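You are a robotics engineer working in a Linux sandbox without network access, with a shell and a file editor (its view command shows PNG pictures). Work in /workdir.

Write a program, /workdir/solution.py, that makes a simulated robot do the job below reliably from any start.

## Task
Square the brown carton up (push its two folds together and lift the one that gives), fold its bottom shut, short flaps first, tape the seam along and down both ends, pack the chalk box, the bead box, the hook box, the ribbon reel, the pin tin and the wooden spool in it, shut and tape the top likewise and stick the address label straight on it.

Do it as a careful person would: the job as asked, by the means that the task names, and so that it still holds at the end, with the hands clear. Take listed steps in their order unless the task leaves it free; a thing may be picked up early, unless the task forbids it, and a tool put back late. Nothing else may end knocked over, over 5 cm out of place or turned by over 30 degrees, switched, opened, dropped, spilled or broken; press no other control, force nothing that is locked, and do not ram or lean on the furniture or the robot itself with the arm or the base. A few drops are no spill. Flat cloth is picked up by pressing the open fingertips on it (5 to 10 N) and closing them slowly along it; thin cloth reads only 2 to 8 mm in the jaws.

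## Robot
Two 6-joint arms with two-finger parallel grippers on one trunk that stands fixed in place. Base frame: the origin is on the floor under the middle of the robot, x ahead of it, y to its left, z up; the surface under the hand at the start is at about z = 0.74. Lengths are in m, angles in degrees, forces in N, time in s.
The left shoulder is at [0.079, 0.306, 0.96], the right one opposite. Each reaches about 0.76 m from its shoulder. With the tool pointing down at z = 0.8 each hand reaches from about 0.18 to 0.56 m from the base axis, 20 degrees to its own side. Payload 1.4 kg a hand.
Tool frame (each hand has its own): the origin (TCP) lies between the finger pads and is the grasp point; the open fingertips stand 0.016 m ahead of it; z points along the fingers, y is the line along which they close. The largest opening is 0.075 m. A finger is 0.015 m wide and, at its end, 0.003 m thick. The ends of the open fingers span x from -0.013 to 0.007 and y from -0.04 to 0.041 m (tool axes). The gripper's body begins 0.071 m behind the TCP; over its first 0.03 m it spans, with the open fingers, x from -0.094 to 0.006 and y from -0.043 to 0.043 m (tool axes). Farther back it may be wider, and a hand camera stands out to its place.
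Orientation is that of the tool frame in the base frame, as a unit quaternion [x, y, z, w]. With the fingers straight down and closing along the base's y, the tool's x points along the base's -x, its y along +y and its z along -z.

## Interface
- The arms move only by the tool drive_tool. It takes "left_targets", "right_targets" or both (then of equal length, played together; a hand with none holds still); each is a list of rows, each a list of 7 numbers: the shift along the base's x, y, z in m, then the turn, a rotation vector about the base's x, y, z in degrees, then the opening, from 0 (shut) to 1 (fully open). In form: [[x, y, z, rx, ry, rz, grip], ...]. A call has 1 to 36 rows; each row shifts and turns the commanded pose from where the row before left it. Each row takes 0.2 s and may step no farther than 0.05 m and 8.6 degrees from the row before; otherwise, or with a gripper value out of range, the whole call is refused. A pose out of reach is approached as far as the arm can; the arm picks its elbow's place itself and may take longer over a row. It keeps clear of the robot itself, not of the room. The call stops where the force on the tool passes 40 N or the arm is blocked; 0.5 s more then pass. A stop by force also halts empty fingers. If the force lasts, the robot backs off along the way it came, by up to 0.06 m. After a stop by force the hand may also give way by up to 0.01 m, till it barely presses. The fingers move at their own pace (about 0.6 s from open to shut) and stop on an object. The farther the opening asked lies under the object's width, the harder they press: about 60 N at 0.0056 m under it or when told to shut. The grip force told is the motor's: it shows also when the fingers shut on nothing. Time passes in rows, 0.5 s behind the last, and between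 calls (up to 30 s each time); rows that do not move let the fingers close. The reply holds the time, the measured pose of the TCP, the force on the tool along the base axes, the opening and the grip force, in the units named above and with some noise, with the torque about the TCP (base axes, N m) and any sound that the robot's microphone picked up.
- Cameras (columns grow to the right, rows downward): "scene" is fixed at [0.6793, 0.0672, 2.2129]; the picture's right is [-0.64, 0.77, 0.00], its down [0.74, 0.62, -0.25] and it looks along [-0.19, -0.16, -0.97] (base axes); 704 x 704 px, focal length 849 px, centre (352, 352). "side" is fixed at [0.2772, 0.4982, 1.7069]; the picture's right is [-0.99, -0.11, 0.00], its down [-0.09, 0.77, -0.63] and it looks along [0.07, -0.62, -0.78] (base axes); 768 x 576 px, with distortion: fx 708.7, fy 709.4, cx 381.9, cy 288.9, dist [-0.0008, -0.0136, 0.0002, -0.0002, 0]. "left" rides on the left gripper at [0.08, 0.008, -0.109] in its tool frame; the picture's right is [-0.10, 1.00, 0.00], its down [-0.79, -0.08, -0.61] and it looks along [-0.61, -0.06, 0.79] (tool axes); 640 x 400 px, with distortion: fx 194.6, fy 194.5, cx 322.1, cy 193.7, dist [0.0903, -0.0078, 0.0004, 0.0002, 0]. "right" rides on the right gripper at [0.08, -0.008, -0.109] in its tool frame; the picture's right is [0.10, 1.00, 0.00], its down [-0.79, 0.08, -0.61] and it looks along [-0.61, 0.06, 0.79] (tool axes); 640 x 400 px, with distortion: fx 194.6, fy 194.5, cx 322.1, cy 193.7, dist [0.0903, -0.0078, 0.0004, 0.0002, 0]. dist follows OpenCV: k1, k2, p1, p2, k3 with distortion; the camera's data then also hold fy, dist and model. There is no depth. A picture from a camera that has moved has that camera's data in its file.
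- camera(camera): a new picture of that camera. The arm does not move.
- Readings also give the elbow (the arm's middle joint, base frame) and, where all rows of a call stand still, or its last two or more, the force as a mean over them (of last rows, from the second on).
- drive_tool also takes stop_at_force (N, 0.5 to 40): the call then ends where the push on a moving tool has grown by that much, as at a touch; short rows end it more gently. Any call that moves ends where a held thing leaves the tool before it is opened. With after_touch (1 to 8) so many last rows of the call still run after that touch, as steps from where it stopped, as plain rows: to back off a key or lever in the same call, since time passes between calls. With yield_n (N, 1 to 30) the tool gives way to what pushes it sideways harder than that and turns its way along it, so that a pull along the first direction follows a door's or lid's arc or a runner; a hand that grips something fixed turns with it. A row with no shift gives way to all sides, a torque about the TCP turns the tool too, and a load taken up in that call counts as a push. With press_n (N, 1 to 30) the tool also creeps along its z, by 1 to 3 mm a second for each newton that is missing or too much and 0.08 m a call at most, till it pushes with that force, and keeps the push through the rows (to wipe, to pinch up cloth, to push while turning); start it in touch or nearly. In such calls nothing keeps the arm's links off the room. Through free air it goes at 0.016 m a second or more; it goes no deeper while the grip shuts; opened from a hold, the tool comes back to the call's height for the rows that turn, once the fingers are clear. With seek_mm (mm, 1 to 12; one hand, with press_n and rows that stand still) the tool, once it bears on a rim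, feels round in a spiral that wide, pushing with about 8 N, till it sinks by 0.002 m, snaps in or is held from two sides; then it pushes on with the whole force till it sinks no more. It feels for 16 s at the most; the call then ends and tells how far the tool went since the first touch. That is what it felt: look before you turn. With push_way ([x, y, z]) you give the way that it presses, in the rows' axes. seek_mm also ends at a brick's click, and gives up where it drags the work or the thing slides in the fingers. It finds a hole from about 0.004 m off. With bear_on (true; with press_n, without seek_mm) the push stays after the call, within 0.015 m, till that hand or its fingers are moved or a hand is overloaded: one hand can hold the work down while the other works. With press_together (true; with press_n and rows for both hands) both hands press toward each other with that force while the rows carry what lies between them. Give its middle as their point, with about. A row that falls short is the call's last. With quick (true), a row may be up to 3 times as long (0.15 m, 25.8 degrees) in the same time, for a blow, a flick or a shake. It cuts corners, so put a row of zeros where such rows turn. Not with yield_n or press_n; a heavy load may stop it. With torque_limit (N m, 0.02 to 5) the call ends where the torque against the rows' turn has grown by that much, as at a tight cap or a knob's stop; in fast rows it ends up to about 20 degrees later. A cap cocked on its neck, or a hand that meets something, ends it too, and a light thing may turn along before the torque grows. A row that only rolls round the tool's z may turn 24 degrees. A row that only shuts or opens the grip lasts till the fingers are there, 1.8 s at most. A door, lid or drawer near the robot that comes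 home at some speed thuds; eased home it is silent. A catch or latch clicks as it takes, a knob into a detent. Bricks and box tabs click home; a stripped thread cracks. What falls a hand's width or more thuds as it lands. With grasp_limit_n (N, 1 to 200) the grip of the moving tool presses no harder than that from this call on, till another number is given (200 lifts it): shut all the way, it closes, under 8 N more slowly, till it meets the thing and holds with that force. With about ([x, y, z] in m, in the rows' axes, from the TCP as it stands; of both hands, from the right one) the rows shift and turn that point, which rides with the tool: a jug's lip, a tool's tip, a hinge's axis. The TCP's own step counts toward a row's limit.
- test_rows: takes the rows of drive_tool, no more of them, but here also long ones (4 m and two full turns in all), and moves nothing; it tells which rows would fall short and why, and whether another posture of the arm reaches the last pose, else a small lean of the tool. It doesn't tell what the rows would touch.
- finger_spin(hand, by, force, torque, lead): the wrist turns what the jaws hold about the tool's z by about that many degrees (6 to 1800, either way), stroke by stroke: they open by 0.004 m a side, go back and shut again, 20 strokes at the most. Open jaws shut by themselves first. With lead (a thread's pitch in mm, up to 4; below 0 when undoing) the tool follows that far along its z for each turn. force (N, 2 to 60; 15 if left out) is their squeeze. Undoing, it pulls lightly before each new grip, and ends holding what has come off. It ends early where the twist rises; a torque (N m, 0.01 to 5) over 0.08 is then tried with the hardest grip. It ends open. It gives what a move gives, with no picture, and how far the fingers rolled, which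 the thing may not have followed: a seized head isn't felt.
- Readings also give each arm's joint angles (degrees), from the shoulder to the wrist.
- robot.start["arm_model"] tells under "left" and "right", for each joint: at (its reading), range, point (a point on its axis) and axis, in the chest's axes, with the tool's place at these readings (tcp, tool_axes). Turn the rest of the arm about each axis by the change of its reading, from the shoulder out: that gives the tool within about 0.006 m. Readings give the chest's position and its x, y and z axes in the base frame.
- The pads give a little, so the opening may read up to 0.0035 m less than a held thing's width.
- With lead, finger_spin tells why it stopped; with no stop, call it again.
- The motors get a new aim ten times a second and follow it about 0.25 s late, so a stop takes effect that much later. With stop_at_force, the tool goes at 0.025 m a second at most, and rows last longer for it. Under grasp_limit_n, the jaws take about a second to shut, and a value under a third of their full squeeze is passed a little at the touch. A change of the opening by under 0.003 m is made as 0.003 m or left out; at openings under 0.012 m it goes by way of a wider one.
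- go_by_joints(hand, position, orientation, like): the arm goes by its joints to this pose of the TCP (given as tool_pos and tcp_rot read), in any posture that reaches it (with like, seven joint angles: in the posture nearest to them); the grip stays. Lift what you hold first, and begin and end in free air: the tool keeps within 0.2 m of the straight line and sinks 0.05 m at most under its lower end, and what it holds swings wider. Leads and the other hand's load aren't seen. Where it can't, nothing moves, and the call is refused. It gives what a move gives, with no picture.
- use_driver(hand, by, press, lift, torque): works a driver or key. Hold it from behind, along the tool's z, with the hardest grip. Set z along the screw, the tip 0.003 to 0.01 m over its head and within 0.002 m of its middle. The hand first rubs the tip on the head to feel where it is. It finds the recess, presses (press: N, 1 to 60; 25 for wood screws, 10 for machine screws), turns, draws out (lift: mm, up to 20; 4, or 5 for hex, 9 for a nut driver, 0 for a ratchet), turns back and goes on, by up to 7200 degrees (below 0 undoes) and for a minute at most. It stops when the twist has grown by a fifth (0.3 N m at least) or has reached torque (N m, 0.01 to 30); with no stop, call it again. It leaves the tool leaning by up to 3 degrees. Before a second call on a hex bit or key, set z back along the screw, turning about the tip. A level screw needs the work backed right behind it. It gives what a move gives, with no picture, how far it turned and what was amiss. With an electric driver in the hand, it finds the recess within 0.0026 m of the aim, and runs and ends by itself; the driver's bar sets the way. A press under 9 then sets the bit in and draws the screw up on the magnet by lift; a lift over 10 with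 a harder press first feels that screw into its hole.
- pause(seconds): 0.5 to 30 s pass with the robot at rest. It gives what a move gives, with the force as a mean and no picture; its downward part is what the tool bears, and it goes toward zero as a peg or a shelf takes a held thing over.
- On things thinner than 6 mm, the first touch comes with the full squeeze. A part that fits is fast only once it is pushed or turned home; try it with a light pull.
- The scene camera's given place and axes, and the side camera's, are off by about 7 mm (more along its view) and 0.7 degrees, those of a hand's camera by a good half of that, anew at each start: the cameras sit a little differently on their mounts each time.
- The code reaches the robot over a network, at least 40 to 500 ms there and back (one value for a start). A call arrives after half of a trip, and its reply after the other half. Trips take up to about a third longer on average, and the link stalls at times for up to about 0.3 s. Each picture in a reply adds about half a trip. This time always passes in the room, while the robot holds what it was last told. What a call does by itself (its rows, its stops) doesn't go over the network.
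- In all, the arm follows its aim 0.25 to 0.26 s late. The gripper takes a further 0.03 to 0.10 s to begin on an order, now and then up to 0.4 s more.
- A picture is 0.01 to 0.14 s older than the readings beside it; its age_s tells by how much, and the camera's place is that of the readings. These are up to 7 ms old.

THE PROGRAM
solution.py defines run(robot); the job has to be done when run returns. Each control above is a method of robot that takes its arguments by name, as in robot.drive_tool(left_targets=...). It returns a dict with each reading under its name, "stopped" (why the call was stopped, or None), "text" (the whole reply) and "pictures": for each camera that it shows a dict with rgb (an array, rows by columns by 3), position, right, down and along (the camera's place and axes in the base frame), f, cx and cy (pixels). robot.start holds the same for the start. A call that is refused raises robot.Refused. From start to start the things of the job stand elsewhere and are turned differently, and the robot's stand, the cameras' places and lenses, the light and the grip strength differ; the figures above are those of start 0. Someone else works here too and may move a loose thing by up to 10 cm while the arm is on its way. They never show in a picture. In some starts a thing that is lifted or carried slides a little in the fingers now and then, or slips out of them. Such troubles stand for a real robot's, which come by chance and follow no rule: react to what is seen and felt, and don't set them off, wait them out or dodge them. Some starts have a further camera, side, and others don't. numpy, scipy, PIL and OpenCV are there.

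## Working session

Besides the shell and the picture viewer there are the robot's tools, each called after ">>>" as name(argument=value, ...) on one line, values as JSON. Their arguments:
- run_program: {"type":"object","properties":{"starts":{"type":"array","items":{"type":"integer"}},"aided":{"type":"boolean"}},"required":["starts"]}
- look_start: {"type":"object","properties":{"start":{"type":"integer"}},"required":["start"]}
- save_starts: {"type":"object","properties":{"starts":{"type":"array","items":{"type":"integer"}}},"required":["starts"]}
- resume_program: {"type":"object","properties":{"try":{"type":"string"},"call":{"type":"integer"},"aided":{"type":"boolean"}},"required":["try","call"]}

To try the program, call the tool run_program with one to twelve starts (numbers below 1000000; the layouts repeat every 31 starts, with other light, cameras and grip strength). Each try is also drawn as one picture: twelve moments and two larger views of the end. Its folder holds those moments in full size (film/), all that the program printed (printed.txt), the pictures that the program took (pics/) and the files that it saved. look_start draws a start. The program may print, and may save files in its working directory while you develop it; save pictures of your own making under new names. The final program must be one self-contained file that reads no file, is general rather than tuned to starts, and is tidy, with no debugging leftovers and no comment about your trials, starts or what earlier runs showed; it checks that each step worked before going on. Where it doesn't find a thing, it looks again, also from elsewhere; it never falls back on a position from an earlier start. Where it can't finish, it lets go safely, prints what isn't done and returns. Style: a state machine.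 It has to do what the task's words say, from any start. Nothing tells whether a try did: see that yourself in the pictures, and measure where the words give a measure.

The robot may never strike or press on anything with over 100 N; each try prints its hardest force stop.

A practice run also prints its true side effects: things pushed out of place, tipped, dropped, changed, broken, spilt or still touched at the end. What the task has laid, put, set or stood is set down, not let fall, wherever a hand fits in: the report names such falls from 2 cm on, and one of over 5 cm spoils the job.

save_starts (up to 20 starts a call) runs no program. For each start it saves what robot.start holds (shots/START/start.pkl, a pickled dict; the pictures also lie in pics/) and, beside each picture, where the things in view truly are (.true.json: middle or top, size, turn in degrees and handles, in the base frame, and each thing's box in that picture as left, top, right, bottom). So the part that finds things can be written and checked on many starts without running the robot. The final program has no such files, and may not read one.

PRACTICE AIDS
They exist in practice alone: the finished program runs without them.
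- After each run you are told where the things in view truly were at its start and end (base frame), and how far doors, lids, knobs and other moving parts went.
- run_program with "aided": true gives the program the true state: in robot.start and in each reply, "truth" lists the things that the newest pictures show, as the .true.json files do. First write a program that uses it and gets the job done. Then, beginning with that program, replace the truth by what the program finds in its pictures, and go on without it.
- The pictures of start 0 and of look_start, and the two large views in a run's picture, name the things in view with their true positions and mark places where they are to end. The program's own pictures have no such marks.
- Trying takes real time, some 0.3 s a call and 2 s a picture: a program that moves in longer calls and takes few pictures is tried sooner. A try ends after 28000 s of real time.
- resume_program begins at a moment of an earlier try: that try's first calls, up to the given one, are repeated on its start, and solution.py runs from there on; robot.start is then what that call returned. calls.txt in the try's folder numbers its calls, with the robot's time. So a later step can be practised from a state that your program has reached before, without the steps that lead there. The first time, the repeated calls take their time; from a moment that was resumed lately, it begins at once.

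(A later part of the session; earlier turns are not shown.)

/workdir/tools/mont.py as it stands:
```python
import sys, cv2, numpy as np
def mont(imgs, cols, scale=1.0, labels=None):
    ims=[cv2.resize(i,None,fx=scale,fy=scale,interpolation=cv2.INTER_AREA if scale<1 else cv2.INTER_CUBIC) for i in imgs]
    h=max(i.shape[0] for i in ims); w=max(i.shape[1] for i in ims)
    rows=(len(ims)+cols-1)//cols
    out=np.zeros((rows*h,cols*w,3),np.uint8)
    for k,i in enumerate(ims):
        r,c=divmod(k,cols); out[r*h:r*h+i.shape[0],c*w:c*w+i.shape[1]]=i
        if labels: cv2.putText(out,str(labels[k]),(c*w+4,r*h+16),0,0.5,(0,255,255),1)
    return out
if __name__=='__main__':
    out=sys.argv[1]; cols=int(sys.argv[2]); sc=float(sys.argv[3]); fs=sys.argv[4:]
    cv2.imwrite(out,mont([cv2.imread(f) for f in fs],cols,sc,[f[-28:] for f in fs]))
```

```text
truly, at the end (base frame, m): brown carton middle [0.555, -0.191, 0.792], turned -53.0 degrees; chalk box middle [0.559, -0.26, 0.759], turned 120.0 degrees; brown carton inside top [0.494, -0.238, 0.748], turned -53.0 degrees; bead box middle [0.525, -0.212, 0.76], turned -58.0 degrees; hook box middle [0.484, -0.163, 0.757], turned -50.0 degrees; ribbon reel middle [0.447, -0.208, 0.761], turned -130.0 degrees; pin tin middle [0.508, -0.291, 0.76], turned -128.0 degrees; wooden spool middle [0.479, -0.255, 0.764], turned 36.0 degrees; address label middle [0.474, -0.26, 0.845], turned -142.0 degrees; cone holder middle [0.379, 0.443, 0.757], turned -93.0 degrees; cone holder middle [0.375, 0.383, 0.757], turned -93.0 degrees; cone holder middle [0.372, 0.323, 0.757], turned -93.0 degrees; spool rod middle [0.462, 0.263, 0.794], turned -93.0 degrees; felt pad middle [0.383, 0.519, 0.744], turned -93.0 degrees; cone holder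 middle [0.369, 0.263, 0.757], turned -93.0 degrees; thread guide bar middle [0.469, 0.478, 0.746], turned -93.0 degrees
truly, parts that move: brown carton front bottom flap turns from 90 (shut) to 0 (open) degrees: 0 at the start, -5.6 to 90.3 on the way, 90 at the end; brown carton left bottom flap turns from 90 (shut) to 0 (open) degrees: 0 at the start, -1.7 to 165.2 on the way, 89.7 at the end; brown carton left wall turns from 90 (shut) to 0 (open) degrees: 2 at the start, 2 to 90 on the way, 88.4 at the end; brown carton left top flap turns from 90 (shut) to 0 (open) degrees: 0 at the start, -1.5 to 146.5 on the way, 90 at the end; brown carton front top flap turns from 90 (shut) to 0 (open) degrees: 0 at the start, -0.6 to 90.3 on the way, 90.2 at the end; brown carton back bottom flap turns from 90 (shut) to 0 (open) degrees: 0 at the start, -7.1 to 90.3 on the way, 90 at the end; brown carton back wall turns from 90 (shut) to 0 (open) degrees: 178 at the start, 90 to 178 on the way, 91.6 at the end; brown carton back top flap turns from 90 (shut) to 0 (open) degrees: 0 at the start, -0.1 to 90.3 on the way, 90.3 at the end
Done.

start 192: the program ran to its end; ended at 1762 s after 903 calls; force stops 0; side effects: none; picture: runs/128_start192/film.png
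truly, at the start (base frame, m): brown carton middle [0.445, -0.075, 0.742], turned -90.0 degrees; chalk box middle [0.365, 0.114, 0.752], turned 66.0 degrees; brown carton inside top [0.401, -0.075, 0.818], turned -90.0 degrees; bead box middle [0.616, 0.064, 0.757], turned -132.0 degrees; hook box middle [0.585, 0.239, 0.75], turned -30.0 degrees; ribbon reel middle [0.359, 0.268, 0.754], turned -32.0 degrees; pin tin middle [0.445, 0.255, 0.753], turned 84.0 degrees; wooden spool middle [0.503, 0.115, 0.76], turned -125.0 degrees; address label middle [0.687, 0.207, 0.815], turned -105.0 degrees; brown carton left bottom flap middle [0.36, -0.04, 0.748], turned to 0.0 degrees (shut 90.0, open 0.0); brown carton front bottom flap middle [0.356, -0.075, 0.742], turned to 0.0 degrees (shut 90.0, open 0.0); cone holder middle [0.357, 0.473, 0.757], turned -87.0 degrees; cone holder middle [0.354, 0.533, 0.757], turned -87.0 degrees; cone holder middle [0.36, 0.413, 0.757], turned -87.0 degrees; brown carton left wall middle [0.445, -0.04, 0.748], turned to 2.0 degrees (shut 90.0, open 0.0); cone holder middle [0.362, 0.353, 0.757], turned -87.0 degrees
truly, at the end (base frame, m): brown carton middle [0.556, -0.165, 0.792], turned -53.0 degrees; chalk box middle [0.564, -0.239, 0.759], turned 122.0 degrees; brown carton inside top [0.495, -0.211, 0.748], turned -53.0 degrees; bead box middle [0.531, -0.188, 0.76], turned -57.0 degrees; hook box middle [0.49, -0.136, 0.757], turned -41.0 degrees; pin tin middle [0.514, -0.269, 0.76], turned 20.0 degrees; wooden spool middle [0.483, -0.232, 0.764], turned 4.0 degrees; address label middle [0.476, -0.231, 0.845], turned -144.0 degrees; spool rod middle [0.455, 0.362, 0.794], turned -87.0 degrees; cone holder middle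 [0.36, 0.413, 0.757], turned -87.0 degrees; cone holder middle [0.357, 0.473, 0.757], turned -87.0 degrees; cone holder middle [0.362, 0.353, 0.757], turned -87.0 degrees; spool rod middle [0.497, 0.364, 0.794], turned -87.0 degrees; cone holder middle [0.354, 0.533, 0.757], turned -87.0 degrees; spool rod middle [0.539, 0.366, 0.794], turned -87.0 degrees; thread guide bar middle [0.441, 0.577, 0.746], turned -87.0 degrees
truly, parts that move: brown carton left bottom flap turns from 90 (shut) to 0 (open) degrees: 0 at the start, -1.3 to 164.3 on the way, 89.7 at the end; brown carton front bottom flap turns from 90 (shut) to 0 (open) degrees: 0 at the start, -4.5 to 90.3 on the way, 90 at the end; brown carton left wall turns from 90 (shut) to 0 (open) degrees: 2 at the start, 2 to 89.6 on the way, 87.7 at the end; brown carton back bottom flap turns from 90 (shut) to 0 (open) degrees: 0 at the start, -1.8 to 90.3 on the way, 90 at the end; brown carton back wall turns from 90 (shut) to 0 (open) degrees: 178 at the start, 90.4 to 178 on the way, 92.3 at the end; brown carton left top flap turns from 90 (shut) to 0 (open) degrees: 0 at the start, 0 to 146.6 on the way, 90 at the end; brown carton front top flap turns from 90 (shut) to 0 (open) degrees: 0 at the start, -0.7 to 90.3 on the way, 90.2 at the end; brown carton back top flap turns from 90 (shut) to 0 (open) degrees: 0 at the start, -0.9 to 90.3 on the way, 90.3 at the end
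Done.

start 193: the program ran to its end; ended at 1858 s after 895 calls; force stops 0; side effects: none; picture: runs/128_start193/film.png
truly, at the start (base frame, m): brown carton middle [0.423, -0.133, 0.742], turned -100.0 degrees; chalk box middle [0.292, -0.003, 0.752], turned 77.0 degrees; brown carton inside top [0.379, -0.125, 0.818], turned -100.0 degrees; bead box middle [0.37, 0.099, 0.757], turned -84.0 degrees; hook box middle [0.428, 0.221, 0.75], turned -94.0 degrees; ribbon reel middle [0.299, 0.092, 0.754], turned -174.0 degrees; pin tin middle [0.346, 0.204, 0.753], turned 79.0 degrees; wooden spool middle [0.55, 0.004, 0.76], turned 68.0 degrees; address label middle [0.507, 0.119, 0.815], turned -94.0 degrees; brown carton back bottom flap middle [0.309, -0.264, 0.751], turned to 0.0 degrees (shut 90.0, open 0.0); brown carton front bottom flap middle [0.336, -0.117, 0.742], turned to 0.0 degrees (shut 90.0, open 0.0); brown carton back wall middle [0.396, -0.28, 0.751], turned to 178.0 degrees (shut 90.0, open 0.0); brown carton left bottom flap middle [0.346, -0.083, 0.748], turned to 0.0 degrees (shut 90.0, open 0.0); brown carton left wall middle [0.429, -0.098, 0.748], turned to 2.0 degrees (shut 90.0, open 0.0); brown carton back top flap middle [0.483, -0.296, 0.751], turned to 0.0 degrees (shut 90.0, open 0.0); brown carton front top flap middle [0.51, -0.149, 0.742], turned to 0.0 degrees (shut 90.0, open 0.0)
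truly, at the end (base frame, m): brown carton middle [0.546, -0.155, 0.792], turned -52.0 degrees; chalk box middle [0.552, -0.225, 0.759], turned 124.0 degrees; brown carton inside top [0.486, -0.202, 0.748], turned -52.0 degrees; bead box middle [0.52, -0.176, 0.76], turned 127.0 degrees; hook box middle [0.475, -0.126, 0.757], turned -43.0 degrees; ribbon reel middle [0.441, -0.175, 0.761], turned 158.0 degrees; pin tin middle [0.502, -0.256, 0.76], turned -73.0 degrees; wooden spool middle [0.473, -0.217, 0.764], turned 53.0 degrees; address label middle [0.465, -0.23, 0.845], turned -142.0 degrees; spool rod middle [0.391, 0.322, 0.794], turned -90.0 degrees; spool rod middle [0.433, 0.322, 0.794], turned -90.0 degrees; cone holder middle [0.298, 0.437, 0.757], turned -90.0 degrees; cone holder middle [0.298, 0.377, 0.757], turned -90.0 degrees; cone holder middle [0.298, 0.497, 0.757], turned -90.0 degrees; cone holder middle [0.298, 0.317, 0.757], turned -90.0 degrees; spool rod middle [0.475, 0.322, 0.794], turned -90.0 degrees
truly, parts that move: brown carton back bottom flap turns from 90 (shut) to 0 (open) degrees: 0 at the start, -1.5 to 90.3 on the way, 90 at the end; brown carton front bottom flap turns from 90 (shut) to 0 (open) degrees: 0 at the start, -3.8 to 90.3 on the way, 90 at the end; brown carton back wall turns from 90 (shut) to 0 (open) degrees: 178 at the start, 89.8 to 178 on the way, 92.2 at the end; brown carton left bottom flap turns from 90 (shut) to 0 (open) degrees: 0 at the start, -0.7 to 159.4 on the way, 89.7 at the end; brown carton left wall turns from 90 (shut) to 0 (open) degrees: 2 at the start, 2 to 90.2 on the way, 87.8 at the end; brown carton back top flap turns from 90 (shut) to 0 (open) degrees: 0 at the start, -0.9 to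 90.3 on the way, 90.2 at the end; brown carton front top flap turns from 90 (shut) to 0 (open) degrees: 0 at the start, -0.9 to 90.3 on the way, 90.2 at the end; brown carton left top flap turns from 90 (shut) to 0 (open) degrees: 0 at the start, 0 to 146.5 on the way, 89.9 at the end
Trouble in fetch: the wooden spool is not where it was seen
Done.

start 194: the program ran to its end; ended at 1525 s after 870 calls; force stops 0; side effects: none; picture: runs/128_start194/film.png
truly, at the start (base frame, m): brown carton middle [0.489, -0.214, 0.742], turned -65.0 degrees; chalk box middle [0.483, 0.019, 0.752], turned -70.0 degrees; brown carton inside top [0.449, -0.233, 0.818], turned -65.0 degrees; bead box middle [0.556, -0.01, 0.757], turned 76.0 degrees; hook box middle [0.615, 0.156, 0.75], turned 3.0 degrees; ribbon reel middle [0.399, 0.126, 0.754], turned -63.0 degrees; pin tin middle [0.61, 0.073, 0.753], turned 172.0 degrees; wooden spool middle [0.625, -0.013, 0.76], turned 92.0 degrees; address label middle [0.72, 0.041, 0.815], turned -102.0 degrees; brown carton left bottom flap middle [0.398, -0.219, 0.748], turned to 0.0 degrees (shut 90.0, open 0.0); brown carton front bottom flap middle [0.409, -0.252, 0.742], turned to 0.0 degrees (shut 90.0, open 0.0); brown carton back bottom flap middle [0.474, -0.388, 0.751], turned to 0.0 degrees (shut 90.0, open 0.0); brown carton left wall middle [0.474, -0.182, 0.748], turned to 2.0 degrees (shut 90.0, open 0.0); cone holder middle [0.424, 0.433, 0.757], turned -91.0 degrees; cone holder middle [0.423, 0.373, 0.757], turned -91.0 degrees; cone holder middle [0.421, 0.313, 0.757], turned -91.0 degrees
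truly, at the end (base frame, m): brown carton middle [0.571, -0.172, 0.792], turned -52.0 degrees; chalk box middle [0.576, -0.241, 0.759], turned -62.0 degrees; brown carton inside top [0.51, -0.219, 0.748], turned -52.0 degrees; bead box middle [0.54, -0.191, 0.76], turned 123.0 degrees; pin tin middle [0.525, -0.273, 0.76], turned 127.0 degrees; wooden spool middle [0.494, -0.237, 0.764], turned -146.0 degrees; address label middle [0.488, -0.247, 0.845], turned -145.0 degrees; cone holder middle [0.424, 0.433, 0.757], turned -91.0 degrees; cone holder middle [0.423, 0.373, 0.757], turned -91.0 degrees; cone holder middle [0.421, 0.313, 0.757], turned -91.0 degrees; felt pad middle [0.425, 0.509, 0.744], turned -91.0 degrees; cone holder middle [0.42, 0.253, 0.757], turned -91.0 degrees; spool rod middle [0.513, 0.256, 0.794], turned -91.0 degrees; brown carton back top flap middle [0.482, -0.246, 0.843], turned to 90.2 degrees (shut 90.0, open 0.0); thread guide bar middle [0.512, 0.471, 0.746], turned -91.0 degrees; brown carton left top flap middle [0.467, -0.162, 0.839], turned to 89.9 degrees (shut 90.0, open 0.0)
truly, parts that move: brown carton left bottom flap turns from 90 (shut) to 0 (open) degrees: 0 at the start, -0.6 to 165.2 on the way, 89.7 at the end; brown carton front bottom flap turns from 90 (shut) to 0 (open) degrees: 0 at the start, -2.8 to 90.3 on the way, 90 at the end; brown carton back bottom flap turns from 90 (shut) to 0 (open) degrees: 0 at the start, -2 to 90.3 on the way, 90 at the end; brown carton left wall turns from 90 (shut) to 0 (open) degrees: 2 at the start, 2 to 91 on the way, 88.2 at the end; brown carton back wall turns from 90 (shut) to 0 (open) degrees: 178 at the start, 89 to 178 on the way, 91.8 at the end; brown carton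 left top flap turns from 90 (shut) to 0 (open) degrees: 0 at the start, 0 to 146.6 on the way, 89.9 at the end; brown carton front top flap turns from 90 (shut) to 0 (open) degrees: 0 at the start, 0 to 90.3 on the way, 90.2 at the end; brown carton back top flap turns from 90 (shut) to 0 (open) degrees: 0 at the start, -0.6 to 90.3 on the way, 90.2 at the end
Done.

start 195: the program ran to its end; ended at 1745 s after 867 calls; force stops 0; side effects: none; picture: runs/128_start195/film.png
truly, at the start (base frame, m): brown carton middle [0.542, -0.178, 0.742], turned -88.0 degrees; chalk box middle [0.525, 0.144, 0.752], turned 166.0 degrees; brown carton inside top [0.498, -0.179, 0.818], turned -88.0 degrees; bead box middle [0.436, -0.03, 0.757], turned 11.0 degrees; hook box middle [0.582, 0.065, 0.75], turned -179.0 degrees; ribbon reel middle [0.422, 0.117, 0.754], turned -90.0 degrees; pin tin middle [0.508, 0.044, 0.753], turned 165.0 degrees; wooden spool middle [0.345, 0.12, 0.76], turned 12.0 degrees; address label middle [0.678, 0.103, 0.815], turned -85.0 degrees; cone holder middle [0.38, 0.427, 0.757], turned -88.0 degrees; cone holder middle [0.382, 0.367, 0.757], turned -88.0 degrees; felt pad middle [0.376, 0.503, 0.744], turned -88.0 degrees; brown carton left bottom flap middle [0.456, -0.145, 0.748], turned to 0.0 degrees (shut 90.0, open 0.0); brown carton front bottom flap middle [0.453, -0.18, 0.742], turned to 0.0 degrees (shut 90.0, open 0.0); cone holder middle [0.384, 0.307, 0.757], turned -88.0 degrees; felt pad middle [0.373, 0.586, 0.744], turned -88.0 degrees
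truly, at the end (base frame, m): brown carton middle [0.551, -0.171, 0.792], turned -53.0 degrees; chalk box middle [0.554, -0.243, 0.759], turned 124.0 degrees; brown carton inside top [0.49, -0.217, 0.748], turned -53.0 degrees; bead box middle [0.525, -0.194, 0.76], turned 121.0 degrees; hook box middle [0.481, -0.141, 0.757], turned -45.0 degrees; ribbon reel middle [0.442, -0.187, 0.761], turned -88.0 degrees; pin tin middle [0.504, -0.272, 0.76], turned -60.0 degrees; wooden spool middle [0.474, -0.233, 0.764], turned -176.0 degrees; address label middle [0.474, -0.246, 0.845], turned -143.0 degrees; cone holder middle [0.38, 0.427, 0.757], turned -88.0 degrees; cone holder middle [0.382, 0.367, 0.757], turned -88.0 degrees; cone holder middle [0.384, 0.307, 0.757], turned -88.0 degrees; felt pad middle [0.376, 0.503, 0.744], turned -88.0 degrees; spool rod middle [0.48, 0.256, 0.794], turned -88.0 degrees; thread guide bar middle [0.466, 0.47, 0.746], turned -88.0 degrees; cone holder middle [0.387, 0.247, 0.757], turned -88.0 degrees
truly, parts that move: brown carton left bottom flap turns from 90 (shut) to 0 (open) degrees: 0 at the start, -1.3 to 165.6 on the way, 89.7 at the end; brown carton front bottom flap turns from 90 (shut) to 0 (open) degrees: 0 at the start, -3.2 to 90.3 on the way, 90 at the end; brown carton back bottom flap turns from 90 (shut) to 0 (open) degrees: 0 at the start, -1.5 to 90.3 on the way, 90 at the end; brown carton left wall turns from 90 (shut) to 0 (open) degrees: 2 at the start, 2 to 90.7 on the way, 87.6 at the end; brown carton left top flap turns from 90 (shut) to 0 (open) degrees: 0 at the start, -0.7 to 146.6 on the way, 90 at the end; brown carton front top flap turns from 90 (shut) to 0 (open) degrees: 0 at the start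, 0 to 90.3 on the way, 90.2 at the end; brown carton back wall turns from 90 (shut) to 0 (open) degrees: 178 at the start, 89.3 to 178 on the way, 92.4 at the end; brown carton right bottom flap turns from 90 (shut) to 0 (open) degrees: -0 at the start, -0 to 163.4 on the way, 89.7 at the end
Trouble in fetch: stopped in row 8 (left hand): the held thing left the tool; the commanded pose is now the measured one
Trouble in fetch: stopped in row 7 (right hand): the held thing left the tool; the commanded pose is now the measured one
Done.

start 196: the program ran to its end; ended at 1406 s after 852 calls; force stops 0; side effects: none; picture: runs/128_start196/film.png
truly, at the start (base frame, m): brown carton middle [0.452, -0.231, 0.742], turned -116.0 degrees; chalk box middle [0.312, 0.013, 0.752], turned 26.0 degrees; brown carton inside top [0.412, -0.211, 0.818], turned -116.0 degrees; bead box middle [0.396, 0.029, 0.757], turned 12.0 degrees; hook box middle [0.505, -0.017, 0.75], turned -82.0 degrees; ribbon reel middle [0.349, 0.142, 0.754], turned -127.0 degrees; pin tin middle [0.541, 0.106, 0.753], turned -166.0 degrees; wooden spool middle [0.591, -0.072, 0.76], turned -36.0 degrees; address label middle [0.655, 0.078, 0.815], turned -94.0 degrees; cone holder middle [0.321, 0.407, 0.757], turned -89.0 degrees; cone holder middle [0.322, 0.347, 0.757], turned -89.0 degrees; felt pad middle [0.32, 0.483, 0.744], turned -89.0 degrees; cone holder middle [0.323, 0.287, 0.757], turned -89.0 degrees; thread guide bar middle [0.409, 0.449, 0.746], turned -89.0 degrees; felt pad middle [0.319, 0.566, 0.744], turned -89.0 degrees; brown carton front bottom flap middle [0.372, -0.192, 0.742], turned to 0.0 degrees (shut 90.0, open 0.0)
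truly, at the end (base frame, m): brown carton middle [0.555, -0.167, 0.792], turned -52.0 degrees; chalk box middle [0.56, -0.238, 0.759], turned -57.0 degrees; brown carton inside top [0.494, -0.215, 0.748], turned -52.0 degrees; bead box middle [0.528, -0.19, 0.76], turned 124.0 degrees; hook box middle [0.484, -0.143, 0.757], turned -48.0 degrees; ribbon reel middle [0.447, -0.188, 0.761], turned 19.0 degrees; pin tin middle [0.508, -0.266, 0.76], turned -42.0 degrees; wooden spool middle [0.477, -0.229, 0.764], turned -164.0 degrees; address label middle [0.481, -0.241, 0.845], turned -142.0 degrees; cone holder middle [0.321, 0.407, 0.757], turned -89.0 degrees; cone holder middle [0.322, 0.347, 0.757], turned -89.0 degrees; felt pad middle [0.32, 0.483, 0.744], turned -89.0 degrees; cone holder middle [0.323, 0.287, 0.757], turned -89.0 degrees; thread guide bar middle [0.409, 0.449, 0.746], turned -89.0 degrees; spool rod middle [0.417, 0.234, 0.794], turned -89.0 degrees; felt pad middle [0.319, 0.566, 0.744], turned -89.0 degrees
truly, parts that move: brown carton front bottom flap turns from 90 (shut) to 0 (open) degrees: 0 at the start, -2.1 to 90.3 on the way, 90 at the end; brown carton left bottom flap turns from 90 (shut) to 0 (open) degrees: 0 at the start, -1.6 to 167.1 on the way, 89.7 at the end; brown carton left wall turns from 90 (shut) to 0 (open) degrees: 2 at the start, 2 to 89.2 on the way, 88.1 at the end; brown carton back bottom flap turns from 90 (shut) to 0 (open) degrees: 0 at the start, -1.5 to 90.3 on the way, 90 at the end; brown carton back wall turns from 90 (shut) to 0 (open) degrees: 178 at the start, 90.8 to 178 on the way, 91.9 at the end; brown carton left top flap turns from 90 (shut) to 0 (open) degrees: 0 at the start, 0 to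 146.6 on the way, 89.9 at the end; brown carton front top flap turns from 90 (shut) to 0 (open) degrees: 0 at the start, -1.5 to 90.3 on the way, 90.2 at the end; brown carton right bottom flap turns from 90 (shut) to 0 (open) degrees: -0 at the start, -0 to 160.6 on the way, 89.7 at the end
Done.
```

```bash
cd /workdir && cat tools/ends.py; cat tools/tr.sh tools/last.sh tools/lc.sh tools/gs.sh; ls runs/128_start187 runs/128_start187/film; ls runs/128_start187/pics | wc -l; head -c 1500 runs/128_start187/calls.txt
```

```text
"""ends.py RUN starts... : the last scene/left/right triple of each try"""
import sys,glob
from PIL import Image,ImageDraw
run=sys.argv[1]; S=sys.argv[2:]
W=Image.new('RGB',(1600,(len(S)+1)//2*250))
for i,s in enumerate(S):
    P=sorted(glob.glob(f'/workdir/runs/{run}_start{s}/pics/*.png'),key=lambda p:int(p.split('/')[-1].split('_')[0]))
    k=max(j for j in range(len(P)-2) if 'scene' in P[j] and 'left' in P[j+1] and 'right' in P[j+2])
    for j in (1,2):
        im=Image.open(P[k+j]).convert('RGB').crop((120,20,520,270)); ImageDraw.Draw(im).text((3,3),s,fill='yellow'); W.paste(im,(i%2*800+(j-1)*400,i//2*250))
W.save('/workdir/v/a.png')
#!/bin/bash
# tr.sh RUN_start from to : trace and log between two calls
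python3 - "$@" <<'X'
import sys,re,glob
d=glob.glob('/workdir/runs/%s_start%s'%tuple(sys.argv[1].split('/')))[0]; a,b=int(sys.argv[2]),int(sys.argv[3]); rows=[]; n=0; mode=(sys.argv[4:]or['tl'])[0]
if 't' in mode:
  for i,l in enumerate(open(d+'/trace.txt')):
    m=re.search(r'(?:@|call )(\d+)',l)
    if m: n=int(m[1])
    if a<=n<=b: rows.append((n+0.5,i,l.rstrip()[:170]))
if 'l' in mode:
  for l in open(d+'/log.txt'):
    n=int(l.split()[0])
    if a<=n<=b: rows.append((n,0,re.sub(r' t\d+','',l.rstrip(),count=1).replace(', ',' ').replace('the force on the tool changed by as much as was asked','FORCE').split('; the comm')[0][:190]))
for r in sorted(rows): print(r[2])
X
#!/bin/bash
# montage of the last run's pictures: last.sh cols scale [grep pattern] [tail n]
cd /workdir; rm -f v/a.png; d=${D:-$(ls -d runs/* | sort -V | tail -1)}; echo $d
python3 tools/mont.py v/a.png $1 $2 $(ls $d/pics/*.png | sort -V | grep -v /000_ | grep -E "${3:-.}" | tail -${4:-100})
#!/bin/bash
# cropped montage of the last run's pictures: lc.sh cols scale box [grep pattern] [tail n]
cd /workdir; o=${O:-v/a.png}; rm -f $o; d=${D:-$(ls -d runs/* | sort -V | tail -1)}; echo $d
python3 tools/crop.py $o $1 $2 $3 $(ls $d/pics/*.png | sort -V | grep -v /000_ | grep -E "${4:-.}" | tail -${5:-100})
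#!/bin/bash
awk '{n++; if($3=="ok"){ok++; st+=$9; if($5<25) low++}} END{print n" cases, ok "ok", low "low+0", mean steps "st/ok}' $1; awk '$3!="ok" || $5<25' $1 | head -${2:-20} | cut -c1-170
runs/128_start187:
calls.txt
film
film.png
pics
printed.txt
solution.py

runs/128_start187/film:
00_0s.png
01_346s.png
02_624s.png
03_979s.png
04_1195s.png
05_1300s.png
06_1398s.png
07_1451s.png
08_1509s.png
09_1681s.png
10_1733s.png
11_1833s.png
544
1 1.1 s pause
2 4.0 s drive_tool
3 6.1 s drive_tool
4 6.2 s camera
5 14.1 s drive_tool
6 14.2 s camera
7 16.9 s drive_tool
8 16.9 s camera
9 19.6 s drive_tool
10 19.7 s camera
11 24.9 s drive_tool
12 25.0 s camera
13 27.7 s drive_tool
14 27.8 s camera
15 33.4 s drive_tool
16 37.0 s drive_tool
17 37.0 s camera
18 40.2 s drive_tool
19 40.3 s camera
20 45.4 s drive_tool
21 45.4 s camera
22 49.1 s drive_tool
23 49.1 s camera
24 53.7 s drive_tool
25 53.8 s camera
26 56.8 s drive_tool
27 56.9 s camera
28 65.5 s drive_tool
29 65.6 s camera
30 67.0 s drive_tool
31 67.8 s drive_tool
32 69.7 s drive_tool
33 70.5 s drive_tool
34 72.3 s drive_tool
35 74.5 s drive_tool
36 78.4 s drive_tool
37 79.6 s drive_tool
38 81.0 s drive_tool
39 81.9 s drive_tool
40 83.5 s drive_tool
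41 87.8 s drive_tool
42 87.8 s camera
43 89.0 s camera
44 95.3 s drive_tool
45 99.2 s drive_tool
46 99.2 s camera
47 99.4 s camera
48 99.5 s camera
49 101.5 s drive_tool
50 102.3 s drive_tool
51 103.1 s drive_tool
52 103.9 s drive_tool
53 104.7 s drive_tool
54 105.4 s drive_tool
55 106.2 s drive_tool
56 107.0 s drive_tool
57 108.6 s drive_tool
58 109.4 s drive_tool
59 110.2 s drive_tool
60 111.0 s drive_tool
61 111.7 s drive_tool
62 112.5 s drive_tool
63 113.3 s drive_tool
64 114.1 s drive_tool
65 114.9 s drive_tool
66 116.9 s drive_tool
67 119.0 s drive_tool
68 121.6 s drive_tool
69 124.0 s drive_tool
70 127.2 s drive_tool
71 127.3 s camera
72 127.6 s camera
73 127.8 s camera
74 130.9 s drive_tool
75 134.2 s drive_tool
```

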